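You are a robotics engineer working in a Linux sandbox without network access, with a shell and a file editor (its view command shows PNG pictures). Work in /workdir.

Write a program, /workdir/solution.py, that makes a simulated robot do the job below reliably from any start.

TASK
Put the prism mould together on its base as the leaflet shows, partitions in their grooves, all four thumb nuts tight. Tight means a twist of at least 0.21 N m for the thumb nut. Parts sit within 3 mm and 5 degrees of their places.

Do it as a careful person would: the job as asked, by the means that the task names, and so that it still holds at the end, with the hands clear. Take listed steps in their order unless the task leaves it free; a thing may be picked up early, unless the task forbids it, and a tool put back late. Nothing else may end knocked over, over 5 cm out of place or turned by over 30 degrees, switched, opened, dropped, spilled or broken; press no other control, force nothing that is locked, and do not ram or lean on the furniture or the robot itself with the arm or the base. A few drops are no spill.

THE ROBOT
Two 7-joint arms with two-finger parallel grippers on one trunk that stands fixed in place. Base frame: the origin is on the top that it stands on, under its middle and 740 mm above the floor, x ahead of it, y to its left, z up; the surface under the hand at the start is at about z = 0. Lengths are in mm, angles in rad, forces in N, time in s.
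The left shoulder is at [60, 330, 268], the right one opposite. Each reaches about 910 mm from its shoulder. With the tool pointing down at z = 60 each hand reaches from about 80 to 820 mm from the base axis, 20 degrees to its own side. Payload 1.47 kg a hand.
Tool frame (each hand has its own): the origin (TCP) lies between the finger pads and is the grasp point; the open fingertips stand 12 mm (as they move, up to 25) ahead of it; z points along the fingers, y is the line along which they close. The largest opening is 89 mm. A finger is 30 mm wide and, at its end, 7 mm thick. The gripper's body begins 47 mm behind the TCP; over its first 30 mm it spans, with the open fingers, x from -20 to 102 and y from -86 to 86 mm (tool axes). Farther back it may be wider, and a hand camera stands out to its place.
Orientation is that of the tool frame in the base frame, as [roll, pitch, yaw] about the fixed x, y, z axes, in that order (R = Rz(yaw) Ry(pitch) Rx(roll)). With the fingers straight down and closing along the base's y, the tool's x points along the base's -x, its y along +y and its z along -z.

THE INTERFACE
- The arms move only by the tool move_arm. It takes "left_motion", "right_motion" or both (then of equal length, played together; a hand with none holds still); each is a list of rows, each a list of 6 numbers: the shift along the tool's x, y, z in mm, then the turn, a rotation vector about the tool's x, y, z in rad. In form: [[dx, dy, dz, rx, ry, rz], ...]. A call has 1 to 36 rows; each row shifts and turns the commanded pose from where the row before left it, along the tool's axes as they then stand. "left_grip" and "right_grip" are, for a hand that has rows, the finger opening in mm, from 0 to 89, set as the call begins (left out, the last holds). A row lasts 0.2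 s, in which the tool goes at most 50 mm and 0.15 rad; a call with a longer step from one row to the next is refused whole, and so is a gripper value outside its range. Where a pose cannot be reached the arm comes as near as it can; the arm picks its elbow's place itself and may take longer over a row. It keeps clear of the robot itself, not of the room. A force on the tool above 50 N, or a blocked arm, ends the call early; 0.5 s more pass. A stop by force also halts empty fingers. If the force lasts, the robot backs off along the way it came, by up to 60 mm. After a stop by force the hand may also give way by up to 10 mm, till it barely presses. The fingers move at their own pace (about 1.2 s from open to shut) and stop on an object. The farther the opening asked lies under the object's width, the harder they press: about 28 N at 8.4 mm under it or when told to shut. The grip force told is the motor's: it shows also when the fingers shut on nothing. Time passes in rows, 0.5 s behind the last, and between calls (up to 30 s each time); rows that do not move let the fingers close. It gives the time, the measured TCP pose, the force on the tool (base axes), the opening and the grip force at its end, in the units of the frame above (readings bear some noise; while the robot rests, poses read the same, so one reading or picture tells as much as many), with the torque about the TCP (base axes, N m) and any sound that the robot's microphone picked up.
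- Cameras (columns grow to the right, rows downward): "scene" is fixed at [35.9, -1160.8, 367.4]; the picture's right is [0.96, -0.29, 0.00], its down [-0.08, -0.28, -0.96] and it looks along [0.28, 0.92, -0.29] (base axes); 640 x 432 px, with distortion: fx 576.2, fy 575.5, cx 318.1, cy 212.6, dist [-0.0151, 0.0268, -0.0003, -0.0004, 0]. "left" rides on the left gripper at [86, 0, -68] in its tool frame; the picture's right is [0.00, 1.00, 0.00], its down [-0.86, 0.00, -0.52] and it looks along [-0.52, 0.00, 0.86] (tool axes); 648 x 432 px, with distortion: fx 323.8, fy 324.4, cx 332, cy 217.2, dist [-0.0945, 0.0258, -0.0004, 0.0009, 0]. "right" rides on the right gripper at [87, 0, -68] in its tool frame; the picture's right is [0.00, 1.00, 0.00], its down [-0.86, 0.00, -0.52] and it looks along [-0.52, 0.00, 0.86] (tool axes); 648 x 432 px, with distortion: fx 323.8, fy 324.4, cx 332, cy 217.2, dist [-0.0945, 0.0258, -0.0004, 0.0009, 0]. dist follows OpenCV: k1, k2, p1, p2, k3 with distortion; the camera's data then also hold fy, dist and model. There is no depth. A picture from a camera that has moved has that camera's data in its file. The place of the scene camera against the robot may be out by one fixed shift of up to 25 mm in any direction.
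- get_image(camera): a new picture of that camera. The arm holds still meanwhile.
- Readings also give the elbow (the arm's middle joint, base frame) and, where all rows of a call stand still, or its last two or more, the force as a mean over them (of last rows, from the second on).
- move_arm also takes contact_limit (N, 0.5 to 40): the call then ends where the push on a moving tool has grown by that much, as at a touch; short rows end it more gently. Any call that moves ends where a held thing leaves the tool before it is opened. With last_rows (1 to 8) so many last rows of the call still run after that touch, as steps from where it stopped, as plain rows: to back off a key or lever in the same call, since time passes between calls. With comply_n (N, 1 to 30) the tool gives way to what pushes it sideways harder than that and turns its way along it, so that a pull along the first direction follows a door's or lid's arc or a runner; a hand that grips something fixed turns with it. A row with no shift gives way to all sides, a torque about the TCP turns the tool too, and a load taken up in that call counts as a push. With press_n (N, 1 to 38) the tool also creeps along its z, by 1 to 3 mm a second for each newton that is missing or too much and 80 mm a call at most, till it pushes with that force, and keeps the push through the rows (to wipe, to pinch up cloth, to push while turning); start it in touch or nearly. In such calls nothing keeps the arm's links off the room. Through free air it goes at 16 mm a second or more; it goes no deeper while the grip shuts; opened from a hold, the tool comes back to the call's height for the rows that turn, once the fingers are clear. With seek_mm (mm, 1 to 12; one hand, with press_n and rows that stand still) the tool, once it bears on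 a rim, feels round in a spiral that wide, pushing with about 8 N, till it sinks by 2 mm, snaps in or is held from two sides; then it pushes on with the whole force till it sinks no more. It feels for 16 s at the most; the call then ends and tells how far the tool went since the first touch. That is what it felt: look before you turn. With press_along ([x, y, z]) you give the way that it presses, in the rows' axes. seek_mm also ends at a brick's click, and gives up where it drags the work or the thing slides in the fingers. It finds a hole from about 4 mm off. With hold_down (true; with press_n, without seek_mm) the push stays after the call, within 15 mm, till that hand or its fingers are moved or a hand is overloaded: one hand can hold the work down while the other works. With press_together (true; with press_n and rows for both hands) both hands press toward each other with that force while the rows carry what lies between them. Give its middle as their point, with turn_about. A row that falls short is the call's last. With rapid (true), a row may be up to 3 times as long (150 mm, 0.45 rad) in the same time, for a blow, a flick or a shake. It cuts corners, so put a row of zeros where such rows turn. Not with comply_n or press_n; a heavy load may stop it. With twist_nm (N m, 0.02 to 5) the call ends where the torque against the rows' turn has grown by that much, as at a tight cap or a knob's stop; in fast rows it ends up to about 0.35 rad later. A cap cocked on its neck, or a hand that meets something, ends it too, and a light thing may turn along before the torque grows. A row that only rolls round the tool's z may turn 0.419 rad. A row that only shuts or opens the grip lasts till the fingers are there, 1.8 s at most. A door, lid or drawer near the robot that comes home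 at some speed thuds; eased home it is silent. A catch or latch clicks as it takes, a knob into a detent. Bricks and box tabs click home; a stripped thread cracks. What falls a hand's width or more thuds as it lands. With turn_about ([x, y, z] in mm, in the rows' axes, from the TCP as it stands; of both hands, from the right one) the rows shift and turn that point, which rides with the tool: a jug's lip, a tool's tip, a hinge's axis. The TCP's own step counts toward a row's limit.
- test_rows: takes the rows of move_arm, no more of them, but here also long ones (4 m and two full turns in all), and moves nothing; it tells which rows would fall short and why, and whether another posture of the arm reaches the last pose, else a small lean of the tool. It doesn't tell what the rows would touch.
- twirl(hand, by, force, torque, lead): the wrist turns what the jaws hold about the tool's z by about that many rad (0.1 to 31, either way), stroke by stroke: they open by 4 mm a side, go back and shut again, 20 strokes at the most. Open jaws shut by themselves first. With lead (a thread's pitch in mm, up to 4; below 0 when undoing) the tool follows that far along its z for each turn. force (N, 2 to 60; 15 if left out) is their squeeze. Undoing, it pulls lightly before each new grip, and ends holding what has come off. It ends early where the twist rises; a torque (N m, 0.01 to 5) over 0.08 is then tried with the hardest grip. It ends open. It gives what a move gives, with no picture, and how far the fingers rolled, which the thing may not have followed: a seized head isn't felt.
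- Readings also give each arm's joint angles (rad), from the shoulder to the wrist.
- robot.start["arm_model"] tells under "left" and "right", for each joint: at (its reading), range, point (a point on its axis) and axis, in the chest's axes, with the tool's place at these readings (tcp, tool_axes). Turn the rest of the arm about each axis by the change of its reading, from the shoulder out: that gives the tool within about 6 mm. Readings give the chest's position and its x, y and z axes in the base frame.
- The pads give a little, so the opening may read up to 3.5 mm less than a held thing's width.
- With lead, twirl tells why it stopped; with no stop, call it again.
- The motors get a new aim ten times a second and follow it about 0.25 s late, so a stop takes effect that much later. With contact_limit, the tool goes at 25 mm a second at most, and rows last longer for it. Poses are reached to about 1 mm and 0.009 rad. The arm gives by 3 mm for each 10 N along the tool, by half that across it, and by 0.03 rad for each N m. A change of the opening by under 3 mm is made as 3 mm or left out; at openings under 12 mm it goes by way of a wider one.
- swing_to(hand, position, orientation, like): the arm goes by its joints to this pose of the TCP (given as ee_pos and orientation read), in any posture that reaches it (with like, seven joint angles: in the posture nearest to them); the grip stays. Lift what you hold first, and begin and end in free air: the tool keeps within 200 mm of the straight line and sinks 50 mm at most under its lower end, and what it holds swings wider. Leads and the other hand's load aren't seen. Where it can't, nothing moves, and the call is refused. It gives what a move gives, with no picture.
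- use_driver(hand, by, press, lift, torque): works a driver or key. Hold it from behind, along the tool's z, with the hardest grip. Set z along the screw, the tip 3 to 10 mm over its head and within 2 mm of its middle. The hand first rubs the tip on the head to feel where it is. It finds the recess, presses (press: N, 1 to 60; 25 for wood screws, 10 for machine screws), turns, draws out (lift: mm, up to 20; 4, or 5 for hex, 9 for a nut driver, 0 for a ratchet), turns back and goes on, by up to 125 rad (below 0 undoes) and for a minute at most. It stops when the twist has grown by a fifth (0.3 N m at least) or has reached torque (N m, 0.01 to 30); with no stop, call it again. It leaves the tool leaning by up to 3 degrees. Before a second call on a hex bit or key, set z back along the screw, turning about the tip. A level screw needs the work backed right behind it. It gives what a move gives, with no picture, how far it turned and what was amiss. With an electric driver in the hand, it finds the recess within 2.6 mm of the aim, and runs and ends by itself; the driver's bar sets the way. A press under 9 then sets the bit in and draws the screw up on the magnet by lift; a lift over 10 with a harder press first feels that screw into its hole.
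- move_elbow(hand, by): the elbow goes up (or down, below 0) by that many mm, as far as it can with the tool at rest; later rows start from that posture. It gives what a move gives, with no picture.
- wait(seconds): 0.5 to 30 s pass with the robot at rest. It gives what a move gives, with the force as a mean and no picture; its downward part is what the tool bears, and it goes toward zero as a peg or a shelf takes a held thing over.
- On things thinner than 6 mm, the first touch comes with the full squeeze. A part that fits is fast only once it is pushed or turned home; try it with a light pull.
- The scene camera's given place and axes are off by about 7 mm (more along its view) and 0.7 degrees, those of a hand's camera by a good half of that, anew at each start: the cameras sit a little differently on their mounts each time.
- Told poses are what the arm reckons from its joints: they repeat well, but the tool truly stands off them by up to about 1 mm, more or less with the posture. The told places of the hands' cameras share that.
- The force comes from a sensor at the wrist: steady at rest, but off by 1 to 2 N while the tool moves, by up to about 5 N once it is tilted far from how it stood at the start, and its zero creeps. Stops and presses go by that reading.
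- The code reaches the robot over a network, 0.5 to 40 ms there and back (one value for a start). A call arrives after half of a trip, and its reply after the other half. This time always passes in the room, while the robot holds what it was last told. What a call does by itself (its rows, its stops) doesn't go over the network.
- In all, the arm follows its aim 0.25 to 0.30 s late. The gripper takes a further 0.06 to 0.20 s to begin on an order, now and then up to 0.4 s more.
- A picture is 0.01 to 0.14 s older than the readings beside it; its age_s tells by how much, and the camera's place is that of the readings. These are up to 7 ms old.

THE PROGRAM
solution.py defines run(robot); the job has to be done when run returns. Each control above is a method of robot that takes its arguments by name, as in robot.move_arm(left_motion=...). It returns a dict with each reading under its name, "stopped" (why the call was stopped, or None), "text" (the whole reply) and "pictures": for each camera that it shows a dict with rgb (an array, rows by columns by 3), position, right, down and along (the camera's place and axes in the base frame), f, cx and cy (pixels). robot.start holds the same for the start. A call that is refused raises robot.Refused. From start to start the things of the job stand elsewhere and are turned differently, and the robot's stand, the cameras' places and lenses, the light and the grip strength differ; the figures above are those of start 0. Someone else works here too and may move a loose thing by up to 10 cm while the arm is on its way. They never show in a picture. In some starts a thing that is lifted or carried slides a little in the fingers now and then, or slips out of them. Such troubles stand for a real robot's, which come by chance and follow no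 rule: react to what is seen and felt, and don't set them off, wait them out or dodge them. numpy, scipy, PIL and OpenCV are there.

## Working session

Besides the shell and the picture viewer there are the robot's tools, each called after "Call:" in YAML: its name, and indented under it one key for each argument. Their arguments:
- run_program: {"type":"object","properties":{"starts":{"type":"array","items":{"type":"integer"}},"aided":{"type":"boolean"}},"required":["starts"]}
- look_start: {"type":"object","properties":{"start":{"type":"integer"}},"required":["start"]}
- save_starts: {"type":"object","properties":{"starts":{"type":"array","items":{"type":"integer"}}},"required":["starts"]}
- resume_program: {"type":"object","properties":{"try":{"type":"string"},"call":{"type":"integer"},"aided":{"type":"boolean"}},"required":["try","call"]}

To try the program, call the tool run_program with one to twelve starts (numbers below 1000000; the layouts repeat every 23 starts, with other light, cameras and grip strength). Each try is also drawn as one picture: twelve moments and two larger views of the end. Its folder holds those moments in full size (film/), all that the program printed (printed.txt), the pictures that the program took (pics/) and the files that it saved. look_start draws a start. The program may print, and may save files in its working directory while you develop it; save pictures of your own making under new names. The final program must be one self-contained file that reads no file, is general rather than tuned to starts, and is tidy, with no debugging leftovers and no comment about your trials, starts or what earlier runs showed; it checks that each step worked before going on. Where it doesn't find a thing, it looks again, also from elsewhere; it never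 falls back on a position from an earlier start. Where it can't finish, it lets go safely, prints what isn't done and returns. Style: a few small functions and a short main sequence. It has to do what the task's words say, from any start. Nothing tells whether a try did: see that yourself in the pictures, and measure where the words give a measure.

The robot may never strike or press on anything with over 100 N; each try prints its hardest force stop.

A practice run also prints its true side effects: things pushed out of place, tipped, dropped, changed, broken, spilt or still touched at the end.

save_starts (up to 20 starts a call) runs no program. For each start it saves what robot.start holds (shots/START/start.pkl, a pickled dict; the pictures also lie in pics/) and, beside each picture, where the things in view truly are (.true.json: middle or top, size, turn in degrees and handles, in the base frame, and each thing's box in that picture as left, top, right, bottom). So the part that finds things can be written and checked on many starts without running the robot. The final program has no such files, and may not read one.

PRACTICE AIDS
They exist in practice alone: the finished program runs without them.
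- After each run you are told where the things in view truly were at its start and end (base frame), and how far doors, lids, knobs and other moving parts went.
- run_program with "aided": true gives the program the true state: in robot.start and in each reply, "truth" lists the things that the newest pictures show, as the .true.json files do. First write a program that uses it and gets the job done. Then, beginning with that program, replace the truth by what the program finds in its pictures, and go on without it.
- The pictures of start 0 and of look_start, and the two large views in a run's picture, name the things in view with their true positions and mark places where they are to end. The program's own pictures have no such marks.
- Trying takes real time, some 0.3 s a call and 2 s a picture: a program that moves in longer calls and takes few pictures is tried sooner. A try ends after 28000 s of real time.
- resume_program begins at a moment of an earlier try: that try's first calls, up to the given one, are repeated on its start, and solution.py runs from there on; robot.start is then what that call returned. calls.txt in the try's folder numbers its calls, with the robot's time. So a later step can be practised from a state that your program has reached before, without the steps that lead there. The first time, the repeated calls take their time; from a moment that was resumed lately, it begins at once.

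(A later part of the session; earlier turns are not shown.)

```bash
cd /workdir; ls; wc -l src/*.py dev/*.py; cat src/d_arm.py src/e_hand.py
```

```text
build.py
crop.py
dbg.py
dev
mont.py
o1.txt
o2.txt
old
pics
runs
shots
show.py
solution.py
src
start0
t1.py
t10.py
t11.py
t12.py
t13.py
t2.py
t3.py
t4.py
t5.py
t6.py
t7.py
t8.py
t9.py
tab.py
v
  116 src/a_geometry.py
  112 src/b_shapes.py
  222 src/c_vision.py
   79 src/d_arm.py
  309 src/e_hand.py
  517 src/f_job.py
   28 dev/base0.py
    9 dev/ed.py
   66 dev/fake.py
   54 dev/hooks.py
   14 dev/kin0.py
   29 dev/kin1.py
    1 dev/notight.py
   44 dev/off.py
   13 dev/run_a.py
   15 dev/run_r.py
   11 dev/run_survey.py
    8 dev/run_t.py
   82 dev/v0.py
 1729 total


# ---------------------------------------------------------------- the arm's kinematics

def segment_distance(points, a, b):
    along = np.clip(((points - a) * (b - a)).sum(-1) / ((b - a) ** 2).sum(-1), 0, 1)
    return norm(points - a - along[..., None] * (b - a), axis=-1)


class Arm:
    """The joints of one arm; every method takes many postures (rows of joint angles) at once."""

    def __init__(self, start, side):
        model, chest = start['arm_model'][side], np.eye(4)
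        chest[:3, :3], chest[:3, 3] = np.transpose(start['chest axes']), start['chest position']
        self.zero, (self.low, self.high) = np.array(model['at']), np.transpose(model['range'])
        self.points = apply(chest, np.array(model['point']))
        self.axes = np.array(model['axis']) @ chest[:3, :3].T
        self.axes /= norm(self.axes, axis=1)[:, None]
        self.tool = chest @ pose(model['tcp'], Rotation.from_matrix(np.transpose(model['tool_axes'])).as_rotvec())
        self.shoulder, self.foot = self.points[1], self.points[1] * (1, 1, 0)

    def forward(self, q):
        """The tool's poses, and a point on each joint's axis with that axis."""
        T, points, axes = np.tile(np.eye(4), (len(q), 1, 1)), [], []
        for point, axis, angle in zip(self.points, self.axes, (q - self.zero).T):
            points.append(T[:, :3, :3] @ point + T[:, :3, 3]), axes.append(T[:, :3, :3] @ axis)
            joint = np.tile(np.eye(4), (len(q), 1, 1))
            joint[:, :3, :3] = Rotation.from_rotvec(angle[:, None] * axis).as_matrix()
            joint[:, :3, 3] = point - joint[:, :3, :3] @ point
            T = T @ joint
        return T @ self.tool, np.stack(points, 1), np.stack(axes, 1)

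    def solve(self, q, goals, rounds):
        """Brings the tool to the goals by the least joint motion, as the robot does; tells where that worked."""
        for _ in range(rounds):
            T, points, axes = self.forward(q)
            J = np.concatenate([np.cross(axes, T[:, None, :3, 3] - points) / 300, axes], 2)
            turn = Rotation.from_matrix(goals[:, :3, :3] @ T[:, :3, :3].transpose(0, 2, 1)).as_rotvec()
            error = np.c_[(goals - T)[:, :3, 3] / 300, turn]
            change = (J @ np.linalg.solve(J.transpose(0, 2, 1) @ J + 1e-4 * np.eye(6), error[..., None]))[..., 0]
            q = q + change / np.maximum(1, 2 * np.abs(change).max(1))[:, None]
        return q, norm(error, axis=1) < 0.004

    def postures(self, goals, seeds):
        """Many postures with the elbow up for each goal: the postures, and the goal that each belongs to."""
        which = np.repeat(np.arange(len(goals)), seeds)
        q = np.random.default_rng(len(which)).uniform(self.low, self.high, (len(which), 7))
        q[:, 1], q[:, 3] = 0.4 * q[:, 1], 1.2 + 0.5 * q[:, 3]
        q, reached = self.solve(q, np.array(goals)[which], 24)
        middle = (self.low + self.high) / 2
        q = wrapped(q - middle) + middle
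        good = reached & (self.slack(q) > 0.05) & (self.forward(q)[1][:, 3, 2] > self.shoulder[2] + 40)
        return q[good], which[good]

    def slack(self, q):
        return np.minimum(q - self.low, self.high - q).min(1)

    def clearance(self, q, opening, load, tall):
        """How far the arm keeps from its own links, the trunk's post and the tall things' points."""
        T, points, axes = self.forward(q)
        balls = [(0, 0, z, 49) for z in (-250, -210, -170)] + [(92, 0, -75, 25), (-45, 0, -115, 16)]
        for s in (-1, 1):
            balls += [(0, 15 * s, -125, 53), (0, 15 * s, -85, 53), (0, s * opening / 2, 5, 24),
                      (0, s * (opening / 2 + 20), -45, 24)]
        balls = np.array(balls + [(*p, 10) for p in load])
        forearm = np.stack([points[:, 3] + s * (points[:, 5] - points[:, 3]) for s in (1, 0.8, 0.55, 0.3, 0)], 1)
        centres = np.concatenate([balls[:, :3] @ T[:, :3, :3].transpose(0, 2, 1) + T[:, None, :3, 3], forearm], 1)
        radii = np.r_[balls[:, 3], 50, 60, 60, 70, 80]
        side, upper, neck = axes[:, 1:2], axes[:, 2:3], 0.45 * self.foot + 0.55 * self.shoulder
        links = [(self.foot, neck, 61), (neck, self.shoulder - 11 * side, 58),
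                 (self.shoulder - 11 * side, self.shoulder + 57 * side, 58),
                 (self.shoulder + 57 * side, self.shoulder + 29 * side + 150 * upper, 50)]
        gaps = [(segment_distance(centres, a, b) - radii - r)[:, :-4].min(1) for a, b, r in links]
        gaps.append((norm(centres[..., :2], axis=-1) - radii - 65).min(1))
        if len(tall):
            arm = [0, 1, 2, -5, -4, -3, -2, -1]
            gaps.append((cKDTree(tall).query(centres[:, arm], distance_upper_bound=200)[0] - radii[arm] - 10).min(1))
        return np.min(gaps, 0)


# ---------------------------------------------------------------- moving a hand

class Trouble(Exception):
    """A step didn't work."""


class OutOfReach(Trouble):
    """There is no way to take a part where it rests."""


STILL = [0.0] * 6
TRAVEL_HEIGHT, FREE_HEIGHT = 210, 300


def cheapest(options):
    return sorted(options, key=lambda option: option[0])


def back(T, distance):
    """A tool pose drawn back along the fingers."""
    return T @ pose(-distance * Z)


class Hand:
    """One arm with its gripper and camera. `world` lists the things known, `state` holds the newest readings."""

    def __init__(self, robot, side, state, world):
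        self.robot, self.side, self.state, self.world = robot, side, state, world
        self.arm, self.lens = Arm(robot.start, side), Lens()
        self.held, self.hold, self.way_to_rest = None, None, []

    def read(self, name):
        return np.array(self.state[f'{self.side}_{name}'], float)

    @property
    def tool(self):
        return pose(self.read('ee_pos'), Rotation.from_euler('xyz', self.read('orientation')).as_rotvec())

    @property
    def opening(self):
        return float(self.read('gripper_width'))

    def call(self, control, **arguments):
        reply = getattr(self.robot, control)(**arguments)
        self.state.update(reply)
        if self.held:
            self.held.pose = self.tool @ self.hold
            if 'left the tool' in (reply['stopped'] or '') or self.opening < 5:
                lost, self.held = self.held, None
                raise Trouble(f'the {lost.shape.name} slipped out of the fingers')
        return reply

    def play(self, rows, grip=None, **options):
        if grip is not None:
            options[f'{self.side}_grip'] = float(grip)
        return self.call('move_arm', **{f'{self.side}_motion': np.array(rows, float).tolist()}, **options)

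    def rows(self, goals, step, turn=0.13):
        rows, here = [], self.tool
        for goal in goals:
            count = int(max(norm((goal - here)[:3, 3]) / step, norm(turn_of(inv(here) @ goal)) / turn)) + 1
            for there in between(here, goal, count):
                rows.append(np.r_[(inv(here) @ there)[:3, 3], turn_of(inv(here) @ there)])
                here = there
        return rows

    def move(self, *goals, grip=None):
        """Goes straight through the goals, in free air; gently with a part in the fingers."""
        rows = (self.rows(goals, 16, 0.1) if self.held else self.rows(goals, 35)) + [STILL]
        for first in range(0, len(rows), 36):
            reply = self.play(rows[first:first + 36], grip)
            if reply['stopped']:
                break
        if reply['stopped'] or norm((self.tool - goals[-1])[:3, 3]) > 6:
            raise Trouble(f"the {self.side} hand didn't get there ({reply['stopped']})")

    def settle(self, goal):
        """Goes to a pose exactly. The arm ignores very small changes, so each correction is made by a detour."""
        for _ in range(5):
            self.move(moved(goal, 3 * Z) @ pose(turn=0.04 * Z), goal)
            off = inv(goal) @ self.tool
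            if norm(off[:2, 3]) < 0.55 and abs(turn_of(off)[2]) < 0.0035:
                return

    def feel(self, goal, limit):
        """Goes slowly toward the goal; tells whether a touch ended the way."""
        return bool(self.play(self.rows([goal], 5)[:36], contact_limit=limit)['stopped'])

    def lower(self, height, limit):
        """Feels straight down to a height."""
        return self.feel(moved(self.tool, (height - self.tool[2, 3]) * Z), limit)

    def wiggle(self, radius):
        """Goes once round a small level circle and back to its middle."""
        angles = np.linspace(0, 2.5 * np.pi, 16)
        ring = [moved(self.tool, radius * np.array([np.cos(a), np.sin(a), 0])) for a in angles]
        self.play(self.rows(ring + [self.tool], 5) + [STILL])

    def roll(self, angle, count, twist):
        """Rolls about the fingers' axis in so many rows; tells whether a rise of the twist ended that."""
        return bool(self.play([[0, 0, 0, 0, 0, angle / count]] * count, twist_nm=twist)['stopped'])

    def twist(self):
        return -self.read('moment') @ self.tool[:3, 2]

    def bears(self):
        """The weight that the wrist carries."""
        return -self.read('wrist_force')[2]

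    def grip(self, opening):
        self.play([STILL], np.clip(opening, 0, 89))

    def reach_round(self, thing, T):
        """Brings the open fingers to a pose round a thing."""
        self.move(back(T, 32))
        if self.feel(T, 6) and norm((self.tool - T)[:3, 3]) > 3:
            raise Trouble(f'the fingers met something on the way to the {thing.shape.name}')

    def clasp(self, thing, grasp):
        self.reach_round(thing, thing.pose @ grasp.pose)
        self.grip(0)
        note('gripped', self.opening, self.read('grip_force'), self.read('wrist_force'), self.tool, thing.pose @ grasp.pose)
        if abs(self.opening - grasp.width + 1) > 3:
            raise Trouble(f'the fingers missed the {thing.shape.name}')
        self.held, self.hold = thing, inv(grasp.pose)
        self.hold[(0, 2), 3] += (inv(self.tool) @ thing.pose @ grasp.pose)[(0, 2), 3]

    def let_go(self, margin):
        self.held = None
        self.grip(self.opening + margin)

    def set_down(self):
        """Takes the held part to where it can rest on the table, and leaves it there."""
        way = self.way_to_rest
        nearest = np.argmin([norm((T - self.tool)[:3, 3]) + 100 * norm(turn_of(inv(T) @ self.tool)) for T in way[:-1]])
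        self.move(*way[nearest:-1], moved(way[-1], 20 * Z))
        self.lower(way[-1][2, 3] - 6, 6)
        self.let_go(14)
        self.move(back(self.tool, 40), moved(back(self.tool, 40), 40 * Z))

    def look(self):
        picture = self.robot.get_image(camera=self.side)['pictures'][self.side]
        return View(picture, self.lens, Thing(fingers(self.opening), self.tool))

    def room(self, poses, opening, load=None, without=()):
        """The least gap that the gripper, and a load (shape, pose in the hand), leave to the table and things."""
        cloud, least = np.vstack([apply(t.pose, t.shape.cloud) for t in self.world if t not in without]), 60.0
        bodies = [(gripper(round(opening)), np.eye(4))] + ([load] if load else [])
        for T, (shape, hold) in itertools.product(poses, bodies):
            near = apply(inv(T @ hold), cloud)
            near = near[shape.bounds.distance(near) < least]
            least = min(least, shape.distance(near).min(initial=60), 6 * apply(T @ hold, shape.cloud)[:, 2].min() + 9)
        return least

    def clearance(self, q, opening, load=None):
        corners = list(itertools.product(*np.c_[load[0].bounds.lo, load[0].bounds.hi])) if load else []
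        tall = [apply(t.pose, t.shape.cloud) for t in self.world if t.shape is LEAFLET]
        return self.arm.clearance(q, opening, apply(load[1], np.array(corners)) if load else [],
                                  np.vstack(tall) if tall else [])

    def plan(self, routes, opening, load=None, seeds=40):
        """Postures from which the arm can follow routes (equally long lists of poses): (cost, route's number, posture)."""
        if not routes:
            return []
        q, which = self.arm.postures([route[-1] for route in routes], seeds)
        dense = np.array([[route[-1]] + [T for a, b in zip(route[::-1], route[-2::-1]) for T in between(a, b, 3)]
                          for route in routes])
        gap, slack = np.full(len(q), 40.0), np.full(len(q), 0.45)
        for goals in dense.transpose(1, 0, 2, 3):
            if len(q):
                q, reached = self.arm.solve(q, goals[which], 4)
                gap, slack = np.minimum(gap, self.clearance(q, opening, load)), np.minimum(slack, self.arm.slack(q))
                good = reached & (gap > 2) & (slack > 0.07)
                q, which, gap, slack = q[good], which[good], gap[good], slack[good]
        if not len(q):
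            return []
        way = np.abs(q - self.read('joint angles')) @ (0.3, 0.2, 0.2, 0.1, 0.4, 0.3, 0.1)
        low_elbow = np.maximum(0, 500 - self.arm.forward(q)[1][:, 3, 2])
        return cheapest(zip(25 / (gap + 5) + 0.25 / slack + way + low_elbow / 80, which, q))

    def clear_swing(self, a, b, lane, floor):
        """Whether the joints can go evenly from one posture to another, with the hand high up or near a lane."""
        q = steps(a, b + 1e-9, 0.09)
        T = self.arm.forward(q)[0]
        place, body = T[:, :3, 3], np.vstack([apply(P, gripper(round(self.opening)).cloud[::5]) for P in T])
        return (place[:, 2].min() > max(floor, min(place[0, 2], place[-1, 2]) - 42)
                and segment_distance(place, place[0], place[-1]).max() < 170
                and segment_distance(body[body[:, 2] < FREE_HEIGHT, :2], *lane).max(initial=0) < 180
                and T[:, 2, 2].max() < 0
                and self.clearance(q, self.opening)[1:].min() > 0
                and self.room(T[1:-1], self.opening) > 25)

    def swing(self, goal, floor=0):
        """Takes the empty hand to a posture: directly, or by way of postures higher up. Tells whether it got there."""
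        nodes, blocked = np.array([self.read('joint angles'), goal]), set()
        clear, here, lane = set(), 0, self.arm.forward(nodes + [[0], [1e-6]])[0][:, :2, 3]
        for _ in range(400):
            length = np.abs(nodes[:, None] - nodes).max(2) + 0.3 * norm(nodes[:, None] - nodes, axis=2) + 0.5
            for leg in blocked:
                length[leg] = length[leg[::-1]] = 0
            after = shortest_path(length, indices=1, return_predecessors=True)[1]
            way = [here]
            while after[way[-1]] >= 0:
                way.append(after[way[-1]])
            if way[-1] != 1:
                if len(nodes) > 2:
                    return False
                nodes = np.vstack([nodes, self.waypoints(nodes)])
                continue
            for leg in zip(way, way[1:]):
                if leg not in clear and not self.clear_swing(*nodes[list(leg)], lane, floor):
                    blocked.add(leg)
                    break
                clear.add(leg)
            else:
                if not self.swing_directly(nodes[way[1]]):
                    blocked.add((here, way[1]))
                elif way[1] == 1:
                    return True
                else:
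                    here = way[1]
        return False

    def waypoints(self, ends):
        """Free postures high above the way between two postures."""
        rng = np.random.default_rng(0)
        q = ends[0] + rng.uniform(-0.15, 1.15, (300, 1)) * (ends[1] - ends[0]) + rng.normal(0, 0.3, (300, 7))
        goals = self.arm.forward(q)[0]
        goals[:, 2, 3] = np.maximum(goals[:, 2, 3], rng.uniform(260, 420, len(q)))
        for T in goals:
            T[:3, :3] = pose(turn=rng.uniform(0, 1) * np.cross(T[:3, 2], -Z))[:3, :3] @ T[:3, :3]
        q, reached = self.arm.solve(q, goals, 8)
        return q[reached & (self.arm.slack(q) > 0.1) & (self.clearance(q, self.opening) > 25)][:50]

    def swing_directly(self, q):
        T = self.arm.forward(q[None])[0][0]
        try:
            reply = self.call('swing_to', hand=self.side, position=T[:3, 3].tolist(), like=q.tolist(),
                              orientation=Rotation.from_matrix(T[:3, :3]).as_euler('xyz').tolist())
        except self.robot.Refused:
            return False
        if reply['stopped']:
            raise Trouble(f"the {self.side} arm was stopped on its way ({reply['stopped']})")
        return True

    def enter(self, routes, options, floor=0):
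        """Swings to the start of the best route that the robot agrees it can follow; gives its number."""
        tried = []
        for _, k, q in options:
            if len(tried) < 6 and all(np.abs(q - old).max() > 0.35 for old in tried):
                tried.append(q)
                if self.swing(q, floor) and (len(routes[k]) == 1 or self.can_follow(routes[k][1:])):
                    return k
        raise Trouble(f'the {self.side} arm finds no way there')

    def can_follow(self, goals):
        rows = np.array(self.rows(goals, 150, 0.6)[:36]).tolist()
        text = self.robot.test_rows(**{f'{self.side}_motion': rows})['text']
        note('test', text[:300]) if 'fall short' in text else None
        return 'fall short' not in text

    def above(self, T, height=TRAVEL_HEIGHT):
        """A pose raised to a height at least, and kept away from the arm's own column."""
        out = (T[:3, 3] - self.arm.foot) * (1, 1, 0)
        return moved(T, max(0, height - T[2, 3]) * Z + out * max(0, 235 / norm(out) - 1))

    def bearing(self, T):
        """The direction and the distance of a pose from the arm's column, and the heading of the fingers."""
        x, y, _ = T[:3, 3] - self.arm.foot
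        return np.array([np.arctan2(y, x), np.hypot(x, y), np.arctan2(T[1, 1], T[0, 1])])

    def arc(self, A, B, roll, lag):
        """Six poses from A round the column to B while the wrist rolls; the first `lag` steps only go in or out."""
        (direction, distance, _), (swing, further, _) = self.bearing(A), self.bearing(B) - self.bearing(A)
        swing = wrapped(swing)
        tilt, poses = turn_of(inv(A) @ pose(turn=-(swing + roll) * Z) @ B), []
        for k in range(6):
            s, out = max(0, (k - lag) / (5 - lag)), min(1, k / (lag or 5))
            T = pose(turn=s * (swing + roll) * Z) @ A @ pose(turn=s * tilt)
            T[:3, 3] = apply(pose(self.arm.foot, (direction + s * swing) * Z),
                             np.array([distance + out * further, 0, A[2, 3] + s * (B - A)[2, 3]]))
            poses.append(T)
        return poses

    def look_at(self, spot, distance, headings=None, leans=(0.35, 0.0, -0.3), floor=0):
        """Takes a picture of a spot from the handiest side; None where it is out of reach."""
        ray, routes, price = np.array([-0.39, 0, 0.92]), [], []
        headings = np.arange(0, 6.2, np.pi / 4) if headings is None else headings
        for lean, heading in itertools.product(leans, headings):
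            T = downward(heading, lean)
            T = moved(T, spot - T[:3, :3] @ (CAMERA + distance * ray))
            if self.room([T], 89) > 30:
                routes.append([T]), price.append(5 * abs(lean - leans[0]))
        try:
            self.enter(routes, cheapest((c + price[k], k, q) for c, k, q in self.plan(routes, 89, seeds=30)), floor)
        except Trouble:
            return None
        self.play([STILL])
        return self.look()

    def park(self):
        """Lifts the hand and takes it aside, away from the other arm."""
        aside = self.arm.foot + (190, np.sign(self.arm.foot[1]) * 260, 400)
        if norm(self.tool[:3, 3] - aside) > 20:
            self.move(self.above(self.tool, 340))
            routes = [[downward(heading, 0, aside)] for heading in np.arange(0, 6.2, np.pi / 4)]
            self.enter(routes, self.plan(routes, 89, seeds=30), floor=FREE_HEIGHT - 10)
```

```bash
cd /workdir; cat src/f_job.py
```

```text
# ---------------------------------------------------------------- grasps and trips

ALL_ROUND = np.arange(0, 6.2, np.pi / 6)
NUT_ON, NUT_HOME, PITCH, STROKE, TIGHT = 94, 87, 1.25, 2.7, 0.21
CARRY_HEIGHT = STUD_TOP + 22

# For each part: its width between the pads, how deep the fingertips go, and the tool's headings and leans.
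GRASPS = {PLATE: (12, 24, (0, np.pi), (0.25, 0.4)),
          PARTITION: (10, 24, [0], (0.3, 0.45)),
          HOPPER: (56, 19, [np.pi / 2], (0.15, 0.35, -0.1)),
          SLEEVE: (18, 13, [0], (0, 0.25, -0.25, -0.45, 0.5)),
          NUT: (28, 12, [0], (0, 0.2, -0.2, 0.4, -0.4, 0.6))}
TURNS = {PLATE: [0], PARTITION: [0, np.pi], HOPPER: [0, np.pi], SLEEVE: ALL_ROUND, NUT: ALL_ROUND}
ROUND = SLEEVE, NUT
SEATS = ([(PLATE, pose((0, 86 * s, FLOOR), (s > 0) * np.pi * Z)) for s in (1, -1)]
         + [(PARTITION, pose((x, 0, FLOOR), np.pi / 2 * Z)) for x in GROOVES]
         + [(HOPPER, pose(55 * Z))]
         + [(shape, pose((x, y, z))) for shape, z in ((SLEEVE, 61), (NUT, NUT_ON)) for x, y in STUDS])

Grasp = collections.namedtuple('Grasp', 'width pose')
Trip = collections.namedtuple('Trip', 'thing start grasp end route')


def grasp_at(width, fingertips):
    return Grasp(width, back(fingertips, fingertip(width)))


def top_grasps(shape, asides=(0,), leans=None):
    """Ways to hold a standing part from above, the best first."""
    width, depth, headings, usual = GRASPS[shape]
    return [grasp_at(width, pose(turn=heading * Z)
                     @ downward(0, lean, (aside, 0, shape.height - deep * depth + 11 * abs(lean) * (shape is NUT))))
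            for deep in (1, 0.65) for aside in asides for lean in leans or usual for heading in headings]


def fallen_grasps(shape):
    """Ways to hold a lying part: a round one at a slant, a flat one by its edges, beside its middle."""
    if shape in ROUND:
        return [grasp_at(GRASPS[shape][0], downward(0, lean, (8.9 - shape.bounds.hi[0], 0, 15.5))) for lean in (1.07, 1.22)]
    return [grasp_at(shape.height, inv(stance) @ downward(heading, 0, (aside, 0, 1.2)))
            for aside in (20, -20) for stance in LYING[shape] for heading in (0, np.pi)]


def alike(shape, T, flips=(0,)):
    """The poses that a part can't be told from."""
    flipped = [T @ pose(shape.height * Z, np.pi * Y) if flip else T for flip in flips]
    return [P @ pose(turn=turn * Z) for P in flipped for turn in TURNS[shape]]


def stations(hand, places, grasp, margin, gone=()):
    """Of the places (thing, pose of a part), those where the hand can hold it so: (price, thing, pose)."""
    roomy = []
    for thing, P in places:
        T = P @ grasp.pose
        if T[2, 2] < -0.3:
            room = hand.room([T, back(T, 30), moved(T, 50 * Z)], grasp.width + margin, without=[thing, *gone])
            roomy += [(12 / room, thing, P)] if room > 1.5 else []
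    costs = {k: cost for cost, k, _ in hand.plan([[P @ grasp.pose] for *_, P in roomy], grasp.width, seeds=24)[::-1]}
    return [(price + costs[k] / 2, thing, P) for k, (price, thing, P) in enumerate(roomy) if k in costs]


def way_down(hand, T):
    return [hand.above(moved(back(T, 65), 20 * Z)), back(T, 65), T]


def route_for(hand, start, grasp, end, roll, lag):
    """The tool's way down to a part, then with it up, over the studs and down to its new pose."""
    A, B = start @ grasp.pose, end @ grasp.pose
    lifted, over = moved(A, 60 * Z), moved(B, max(14, CARRY_HEIGHT - end[2, 3]) * Z)
    arc = hand.arc(hand.above(lifted, A[2, 3] + CARRY_HEIGHT - start[2, 3]), hand.above(over, 0), roll, lag)
    return [*way_down(hand, A), lifted, *arc, over, B]


def trips(hand, things, grasp, ends):
    """Ways to take one of the things to one of the poses with a grasp, the handiest first: (price, trip)."""
    shape, found, givers = things[0].shape, [], [t for t in hand.world if t.shape.name == 'gripper']
    starts = stations(hand, [(t, P) for t in things for P in alike(shape, t.pose, (0, 1))], grasp, 14)
    ends = stations(hand, [(things[0], P) for T in ends for P in alike(shape, T)], grasp, 8, givers) if starts else []
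    for (price, thing, start), (more, _, end) in itertools.product(starts, ends):
        swing, _, turn = hand.bearing(end @ grasp.pose) - hand.bearing(start @ grasp.pose)
        for roll in wrapped(turn - swing) + np.array([0, -2 * np.pi, 2 * np.pi]):
            if abs(roll) < 4.5:
                found.append((price + more + abs(roll) + norm((end - start)[:3, 3]) / 40, thing, start, end, roll))
    for price, thing, start, end, roll in cheapest(found)[:200]:
        for lag in (0, 2):
            route = route_for(hand, start, grasp, end, roll, lag)
            carry = [T for a, b in zip(route[3:-2], route[4:-1]) for T in between(a, b, 2)]
            room = min(hand.room(route[:2], grasp.width + 14, without=[thing]),
                       hand.room(route[3:4] + carry, grasp.width, (shape, inv(grasp.pose)), [thing, *givers]))
            if room > 6:
                yield price + lag + 20 / room, Trip(thing, start, grasp, end, route)
                break


def set_out(hand, things, grasps, ends):
    """Chooses a trip that the arm can make in one posture, and brings the open hand over its thing."""
    best = []
    for rank, grasp in enumerate(grasps):
        queue = trips(hand, things, grasp, ends)
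        while batch := list(itertools.islice(queue, 16)):
            options = hand.plan([t.route for _, t in batch], grasp.width + 14, (things[0].shape, inv(grasp.pose)))
            best += [(cost + batch[k][0] + rank, batch[k][1], q) for cost, k, q in options]
            if options:
                break
        if len({id(trip.grasp) for _, trip, _ in best}) > 2:
            break
    if not best:
        raise OutOfReach(f'no {things[0].shape.name} can be reached')
    hand.grip(grasps[0].width + 14)
    best = cheapest(best)
    trip = best[hand.enter([t.route for _, t, _ in best], [(c, k, q) for k, (c, _, q) in enumerate(best)])][1]
    note('trip', trip.thing.shape.name, trip.start[:3, 3].round(), trip.end[:3, 3].round(), 'lean', -trip.grasp.pose[2, 0], 'cost', best[0][0])
    trip.thing.pose = trip.start
    hand.move(trip.route[1])
    return trip


def see_held(hand, view):
    """Finds how the part sits in the fingers; gives the share of its edges that agree."""
    share = fit([hand.held], [view], [hand.held], (1, 0.2, 0.3, 3e-4, 0.002, 0.001), hand.tool, reach=6)
    note('held', share, hand.tool, hand.held.pose @ inv(hand.hold), (inv(hand.tool) @ hand.held.pose)[1, 3], hand.opening)
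    hand.hold = inv(hand.tool) @ hand.held.pose
    return share


def see_slide(hand, view):
    """Finds how far the part has slid down in the fingers."""
    x, _, z = hand.tool[2, :3]
    frame, guesses = hand.tool @ pose(turn=np.arctan2(-x, -z) * Y), []
    for slide in (0, 3, 6, 9, 13):
        guess = Thing(hand.held.shape, moved(hand.held.pose, slide * frame[:3, 2]))
        share = fit([guess], [view], [guess], (0.15, 0.1, 2, 3e-4, 0.001, 5e-4), frame, reach=3)
        guesses.append((slide / 200 - share, guess.pose))
    note('slide', [round(-g[0], 2) for g in guesses], hand.held.pose, cheapest(guesses)[0][1])
    hand.held.pose = cheapest(guesses)[0][1]
    hand.hold = inv(hand.tool) @ hand.held.pose


def pick(hand, things, grasps, ends):
    """Picks up one of the things and carries it to just over one of the poses."""
    trip = set_out(hand, things, grasps, ends)
    thing = trip.thing
    share = fit([thing], [hand.look()], hand.world, reach=8)
    note('hover', share, trip.start, thing.pose)
    if share < 0.55:
        raise Trouble(f'the {thing.shape.name} is not where it was')
    if thing.shape in ROUND and thing.upright:
        thing.pose = moved(trip.start, thing.place - trip.start[:3, 3])
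    hand.clasp(thing, trip.grasp)
    hand.way_to_rest = trip.route[:1:-1]
    if see_held(hand, hand.look()) < 0.3:
        hand.let_go(14)
        raise Trouble(f'the {thing.shape.name} sits badly in the fingers')
    hand.move(*trip.route[3:-1])
    return trip


def hand_over(giver, taker, thing, spots):
    """Stands a flat part up: one hand holds it up at a slant, the other takes it by its faces and sets it down."""
    toward, shape = np.sign(taker.arm.foot[1]), thing.shape
    meetings = [pose((x, y, 150), -toward * np.pi / 4 * X) @ pose(turn=yaw * Z)
                for x in (300, 380) for y in (-60, 0, 60) for yaw in (0, np.pi)]
    giver.move(pick(giver, [thing], fallen_grasps(shape), meetings).route[-1])
    see_slide(giver, giver.look())
    giver.world.append(Thing(gripper(shape.height), giver.tool))
    try:
        trip = set_out(taker, [thing], top_grasps(shape, (22, -22), (0, 0.3, -0.3)), spots)
    finally:
        giver.world.pop()
    taker.clasp(thing, trip.grasp)
    taker.way_to_rest = trip.route[3:]
    giver.let_go(14)
    giver.move(back(giver.tool, 70))
    giver.park()
    taker.set_down()
    taker.park()


def gap_around(thing, T, world):
    """The gap that a thing would have to all others at a pose."""
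    near = [other for other in world if other.shape.bounds.distance(apply(inv(other.pose), T[:3, 3])) < 170]
    return min([50] + [-overlap(Thing(thing.shape, T), other) for other in near if other is not thing])


def drag(hand, thing, shift):
    """Pulls a part along the table: between the fingers if it stands and they have room, else under their tips."""
    shape, long = thing.shape, thing.shape not in ROUND
    asides = (0, 35, -35, 65, -65) if long else [0]
    holds = [(g.width + 14, P @ g.pose) for g in top_grasps(shape, asides, (0, 0.35, -0.35, 0.7, -0.7))
             for P in alike(shape, thing.pose, (0, 1)) if long and thing.upright and P[2, 2] > 0]
    top = apply(thing.pose, shape.cloud)[:, 2].max() + 6
    spots = apply(thing.pose, np.array([[x, 0, shape.height / 2] for x in asides])) * (1, 1, 0) + top * Z
    presses = [(0, grasp_at(0, downward(heading, lean, spot)).pose)
               for spot in spots for lean in (0, 0.35, -0.35) for heading in ALL_ROUND]
    for ways in filter(None, (holds, presses)):
        opening = ways[0][0]
        routes = [way_down(hand, T) + [moved(T, shift)] for _, T in ways]
        routes = [route for route in routes if hand.room(route, opening, without=[thing]) > 1.5]
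        options = [(cost + norm(routes[k][2][:2, 3] - thing.place[:2]) / 20, k, q)
                   for cost, k, q in hand.plan(routes, opening, seeds=24)]
        if options:
            hand.grip(opening)
            route = routes[hand.enter(routes, cheapest(options))]
            note('drag', shape.name, opening, route[2][:3, 3].round(), shift.round())
            hand.move(route[1])
            hand.reach_round(thing, route[2])
            hand.grip(0) if opening else hand.lower(hand.tool[2, 3] - 14, 4)
            press = {} if opening else {'press_n': 12, 'press_along': (-hand.tool[2, :3]).tolist()}
            hand.play(hand.rows([moved(hand.tool, shift)], 5), **press)
            thing.pose = moved(thing.pose, shift)
            return True
    return False


# ---------------------------------------------------------------- the job

class Job:
    def __init__(self, robot):
        state, self.world = dict(robot.start), []
        self.hands = [Hand(robot, side, state, self.world) for side in ('left', 'right')]
        self.world += [Thing(COLUMN, pose(hand.arm.foot)) for hand in self.hands] + [Thing(COLUMN, pose())]
        self.hand, self.base, self.mould, self.yard = None, None, [], None

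    @property
    def helper(self):
        return next(hand for hand in self.hands if hand is not self.hand)

    def loose(self, shape):
        return [thing for thing in self.world if thing.shape is shape and thing not in self.mould]

    def missing(self, shape):
        return sum(s is shape for s, _ in SEATS) - sum(thing.shape is shape for thing in self.world)

    def use(self, hand):
        """Makes this hand the working one, with the other out of its way."""
        if hand is not self.hand:
            self.hand = hand
            self.helper.park()
            hand.move(hand.above(hand.tool, 340), grip=89)
        return hand

    def find_base(self):
        """Looks over the table from high up, first between the hands, until the base is seen."""
        first = sum(hand.tool[:3, 3] for hand in self.hands) / 2 * (1, 1, 0)
        spots = [np.array([x, y, 0.0]) for x in (300, 600) for y in (-600, -300, 0, 300, 600)]
        for spot in [first] + sorted(spots, key=lambda s: norm(s - first)):
            hand = self.use(min(self.hands, key=lambda h: norm(h.arm.foot - spot)))
            view = hand.look_at(spot, 470, floor=300)
            if view is None:
                continue
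            hand.lens.learn_table([view])
            for score, T in candidates(BASE, pose(), [view], self.world, spot, 400, 2):
                base = Thing(BASE, T)
                if score > 0.5 and fit([base], [view], self.world, (8, 8, 4, 3e-4, 3e-4, 0.05), reach=8) > 0.5:
                    self.base, base.pose = base, pose(base.place * (1, 1, 0), turn_of(base.pose) * Z)
                    self.world.append(base), self.mould.append(base)
                    return
        raise Trouble('the base was not found')

    def survey(self, spots=((0, 90), (0, -90), (-280, -110), (-280, 110), (280, 110), (280, -110)), distance=440):
        """Pictures of the table around the base."""
        views = [self.hand.look_at(apply(self.base.pose, np.array([x, y, 0])), distance,
                                   floor=300 * (self.hand.tool[2, 3] > 310)) for x, y in spots]
        return [view for view in views if view]

    def calibrate(self, views, height_spread):
        self.hand.lens.learn_table(views)
        for reach in (10, 4):
            fit([self.base], views, self.world, (8, 8, height_spread, 3e-4, 3e-4, 0.05), reach=reach, lens=self.hand.lens)

    def find_leaflet(self, views):
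        if not self.loose(LEAFLET):
            self.world += detect(LEAFLET, views, self.world, self.base.place, 450, 1)

    def take_stock(self, views):
        """Checks the loose parts against the pictures and looks for the missing ones, if need be from elsewhere."""
        for thing in [t for shape in GRASPS for t in self.loose(shape)]:
            if confirm(thing, views, self.world) < 0.6:
                self.world.remove(thing)
        for spots in ((), ((-430, -170), (-430, 0), (-430, 200), (-130, 230), (130, 230), (430, 200), (430, 0), (430, -170))):
            if any(self.missing(shape) for shape in GRASPS):
                views = views + self.survey(spots, 480)
            for shape in (HOPPER, PLATE, PARTITION, SLEEVE, NUT):
                if self.missing(shape):
                    self.world += detect(shape, views, self.world, self.base.place, 660, self.missing(shape))
            note('stock', [(t.shape.name[:3] + '_' * (not t.upright), *t.place[:2].round().astype(int).tolist()) for t in self.world[4:] if t not in self.mould])

    def get_bearings(self):
        self.find_base()
        hand = self.use(min(self.hands, key=lambda h: norm(h.arm.foot - self.base.place)))
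        views = self.survey()
        self.calibrate(views, 0.01)
        self.find_leaflet(views)
        first = np.arctan2(hand.tool[1, 0], hand.tool[0, 0]) + np.pi
        close = [hand.look_at(self.base.place, 330, first + turn + np.array([0, -0.3, 0.3]), leans)
                 for turn, leans in ((0, (0.6, 0.3)), (1.57, (0.1, 0.4)), (3.14, (0.5, 0.2)), (4.71, (0.1, 0.4)))]
        self.calibrate(views + [view for view in close if view], 2)
        self.world[:] = [thing for thing in self.world if thing.shape is not LEAFLET]
        self.find_leaflet(views)
        self.take_stock(views)
        self.yard = cv2.convexHull(np.float32([t.place[:2] for t in self.world if t.shape in (BASE, *GRASPS)]))

    def see_mould(self, view):
        before = self.base.pose  # dev
        share = fit(self.mould, [view], self.world, (1.5, 1.5, 0.5, 3e-4, 3e-4, 0.004), reach=4)
        note('mould', share, before, self.base.pose)
        for plate in self.mould[1:3] if len(self.mould) < 7 else []:
            fit([plate], [view], self.world, (0.4, 0.2, 0.1, 1e-4, 1e-4, 0.002), reach=2.5)

    def target(self, shape, seat):
        """Where a part has to go: by the base, or for a partition by the grooves as they stand."""
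        T = self.base.pose @ seat
        if shape is PARTITION:
            ends = [min((apply(inv(T) @ plate.pose, np.array([x, 3, 0])) for x in GROOVES), key=lambda p: abs(p[1]))
                    for plate in self.mould[1:3]]
            T = T @ pose((ends[0] + ends[1]) / 2 * (1, 1, 0), (ends[0] - ends[1])[1] / (ends[0] - ends[1])[0] * Z)
        return T

    def insert(self, T, depth):
        """Lowers the held part by a depth to the tool's pose T, and eases it in where it catches."""
        hand = self.hand
        hand.settle(moved(T, (depth + 3) * Z))
        note('aimed', hand.tool, moved(T, (depth + 3) * Z), hand.read('wrist_force'), hand.read('moment'))
        weight = hand.bears()
        for level in (2.5, 5.5):
            for radius in (1.5, 2.2, 3, 0):
                touched = hand.lower(T[2, 3] + depth - level, 10)
                note('level', level, touched, hand.tool, moved(T, (depth - level) * Z), weight - hand.bears(), hand.read('wrist_force'), hand.read('moment'))
                if weight - hand.bears() < 1.2 and not touched or not radius:
                    break
                hand.wiggle(radius)
        for _ in range(3):
            hand.lower(T[2, 3] - 3, 8)
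            note('felt', (hand.tool - T)[:3, 3], hand.read('wrist_force'), hand.read('moment'))
            if (hand.tool - T)[2, 3] < 2.5:
                return
            hand.wiggle(1)
        see_slide(hand, hand.look())

    def is_seated(self, thing, T, view):
        """Whether a picture shows the part at its place T; if so, it joins the mould."""
        guesses = [Thing(thing.shape, moved(T, rise * Z)) for rise in (0, 4, 8)]
        shares = [fit([guess], [view], [t for t in self.world if t is not thing], (0.7, 0.7, 0.2, 0.002, 0.002, 0.005), reach=3)
                  for guess in guesses]
        note('placed', np.array(shares), T, guesses[0].pose)
        seated = shares[0] > max(0.6, max(shares) - 0.05) and norm(guesses[0].place - T[:3, 3]) < 2.8
        if seated:
            thing.pose = guesses[0].pose
            self.mould.append(thing)
        return seated

    def put(self, trip, seat):
        """Puts the part that is carried over its seat into it; tells whether it is seen to sit there."""
        hand, thing = self.hand, trip.thing
        turn = pose(turn=turn_of(inv(self.base.pose @ seat) @ trip.end)[2] * Z)
        depth = (FLOOR + PLATE.height if thing.shape is PARTITION else STUD_TOP) - seat[2, 3]
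        for _ in range(3):
            hand.move(moved(trip.route[-1], (depth + 22) * Z))
            view = hand.look()
            see_slide(hand, view), self.see_mould(view)
            self.insert(self.target(thing.shape, seat) @ turn @ inv(hand.hold), depth)
            if (thing.pose - self.base.pose @ seat)[2, 3] < max(3, depth / 4):
                break
        else:
            raise Trouble(f"the {thing.shape.name} doesn't go into its place")
        hand.let_go(8)
        thing.pose = self.target(thing.shape, seat) @ turn
        hand.move(moved(hand.tool, 35 * Z))
        hand.move(moved(hand.tool, 35 * Z), grip=89)
        view = hand.look()
        self.see_mould(view)
        return self.is_seated(thing, self.target(thing.shape, seat) @ turn, view)

    def inside_yard(self, place):
        """How far a place lies within the part of the table on which the things of the job stood at first."""
        return cv2.pointPolygonTest(self.yard, place[:2].tolist(), True)

    def free_spots(self, thing, near):
        """Free poses for a part to stand at, the nearest to a place first."""
        places = near * (1, 1, 0) + np.mgrid[-300:301:25, -300:301:25, :1].reshape(3, -1).T
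        places = [p for p in places if self.inside_yard(p) > -20 and 240 < norm(p - self.hand.arm.foot) < 620]
        yaws, count = ([0], 8) if thing.shape in ROUND else (ALL_ROUND, 40)
        poses = (pose(place, yaw * Z) for place in sorted(places, key=lambda p: norm(p - near)) for yaw in yaws)
        return list(itertools.islice((T for T in poses if gap_around(thing, T, self.world) > 18), count))

    def stand_up(self, thing):
        """Stands a fallen part on a free spot of the table."""
        if thing.shape in ROUND:
            trip = pick(self.hand, [thing], fallen_grasps(thing.shape), self.free_spots(thing, thing.place))
            self.hand.way_to_rest = trip.route[-2:]
            self.hand.set_down()
        else:
            hand_over(self.hand, self.helper, thing, self.free_spots(thing, 340 * X))

    def draw_out(self, thing):
        """Drags a part that can't be taken where it rests toward more room and a handier distance."""
        def merit(shift):
            gaps = [gap_around(thing, moved(thing.pose, s * shift), self.world) for s in steps(0, 1, 10 / norm(shift))]
            place = thing.place + shift
            reach = np.clip(norm((place - self.hand.arm.foot)[:2]), 300, 620) - norm((place - self.hand.arm.foot)[:2])
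            return (min(gaps[-1], 35) + 10 * min(0, min(gaps) - min(gaps[0] - 1, 4)) - 0.4 * abs(reach)
                    + 0.5 * min(0, self.inside_yard(place)) - 0.03 * norm(shift))

        shifts = [far * np.array([np.cos(a), np.sin(a), 0]) for far in (35, 70, 140) for a in ALL_ROUND]
        for hand, shift in itertools.product((self.hand, self.helper), sorted(shifts, key=merit)[:-4:-1]):
            self.hand.park() if hand is self.helper else None
            if drag(hand, thing, shift):
                return

    def clear_hands(self):
        """Sets down what the hands hold, and draws them back."""
        for hand in sorted(self.hands, key=lambda h: h.held is not None):
            if hand.held:
                hand.move(moved(hand.tool, max(2, CARRY_HEIGHT - hand.held.place[2]) * Z))
                hand.set_down()
            elif hand.tool[2, 3] < TRAVEL_HEIGHT - 10:
                hand.let_go(10)
                hand.move(back(hand.tool, 45), moved(back(hand.tool, 45), 20 * Z))
            hand.move(hand.above(hand.tool), grip=89)
            if hand is not self.hand:
                hand.park()

    def find_in_seat(self, shape, seat):
        """Whether a part that went out of sight sits in its seat."""
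        view = self.missing(shape) and self.hand.look_at(apply(self.base.pose, seat[:3, 3]), 280)
        thing = Thing(shape, self.target(shape, seat))
        if view and self.is_seated(thing, thing.pose, view):
            self.world.append(thing)
        return thing in self.mould

    def advance(self, shape, seat):
        """Brings a part of a shape into the seat, or one step nearer to that; tells whether it sits there."""
        fallen = [thing for thing in self.loose(shape) if not thing.upright]
        standing = [thing for thing in self.loose(shape) if thing.upright]
        in_the_way = [thing for thing in fallen + standing if thing.place[2] > 25]
        things = in_the_way[:1] or standing or fallen[:1]
        if not things:
            raise Trouble(f'no {shape.name} is seen')
        try:
            if things[0].upright:
                return self.put(pick(self.hand, things, top_grasps(shape), [self.base.pose @ seat]), seat)
            self.stand_up(things[0])
        except OutOfReach:
            if self.hand.held:
                raise
            self.draw_out(things[0])
        return False

    def persist(self, step, tries, aim):
        """Repeats a step until it tells that it has worked; after a try that hasn't, the hands are cleared first."""
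        for attempt in range(tries):
            try:
                if attempt:
                    self.clear_hands()
                if step(attempt > 0):
                    return self.hand.move(self.hand.above(self.hand.tool))
            except Trouble as trouble:
                note('TROUBLE', trouble, self.hand.tool[:3, 3].round(), self.hand.state['clock'], self.hand.look() and '')
                print(trouble)
        raise Trouble(f'could not {aim}')

    def mount(self, shape, seat):
        def step(again):
            if again:
                self.take_stock(self.survey())
            return self.find_in_seat(shape, seat) or self.advance(shape, seat)

        self.persist(step, 12, f'put the {shape.name} in its place')

    def reach_for_nut(self, nut):
        """Brings the fingers round a nut on its stud, where the wrist has room for a stroke."""
        hand, (width, depth, *_) = self.hand, GRASPS[NUT]
        grips = [grasp_at(width, downward(heading, 0, nut.place + (NUT.height - depth) * Z)).pose for heading in ALL_ROUND]
        routes = [way_down(hand, T) + [T @ pose(turn=k * STROKE / 3 * Z) for k in (1, 2, 3)] for T in grips]
        hand.grip(width + 14)
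        route = routes[hand.enter(routes, hand.plan(routes, width + 14))]
        hand.move(route[1])
        before, view = nut.place, hand.look()
        self.see_mould(view)
        fit([nut], [view], self.world, (1, 1, 0.3, 0.002, 0.002, 0.005), reach=4)
        hand.reach_round(nut, moved(route[2], nut.place - before))

    def snug(self):
        """Twists the nut between the fingers in small steps; gives the highest twist that it withstood."""
        hand, twists = self.hand, [0]
        zero = hand.twist()
        hand.grip(0)
        while len(twists) < 22 and twists[-1] < 1.5 * TIGHT:
            hand.roll(0.05, 1, 1)
            twists.append(hand.twist() - zero)
        note('snug', np.array(twists))
        hand.let_go(9)
        return max(twists)

    def screw_down(self, nut):
        """Runs a nut down stroke by stroke until it bears, and twists it; tells whether it is down and tight."""
        hand, home = self.hand, self.base.place[2] + NUT_HOME
        self.reach_for_nut(nut)
        start, height, twist = hand.tool, nut.place[2], 0
        for _ in range(24):
            hand.grip(0)
            bears = hand.roll(STROKE, 10, 0.12)
            height -= turn_of(inv(start) @ hand.tool)[2] * PITCH / (2 * np.pi)
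            note('stroke', bears, height - home, hand.read('wrist_force'), hand.read('moment')) if bears or height < home else None
            hand.let_go(9)
            sink = (max(height, home) - nut.place[2]) * Z
            nut.pose, start = moved(nut.pose, sink), moved(start, sink)
            hand.move(start)
            if (bears or height < home - 1) and (twist := self.snug()) > 1.2 * TIGHT:
                break
        hand.move(moved(hand.tool, 60 * Z))
        return twist > 1.1 * TIGHT and height < home + 2

    def tighten(self, nut):
        self.persist(lambda again: self.screw_down(nut), 3, 'tighten the thumb nut')
```

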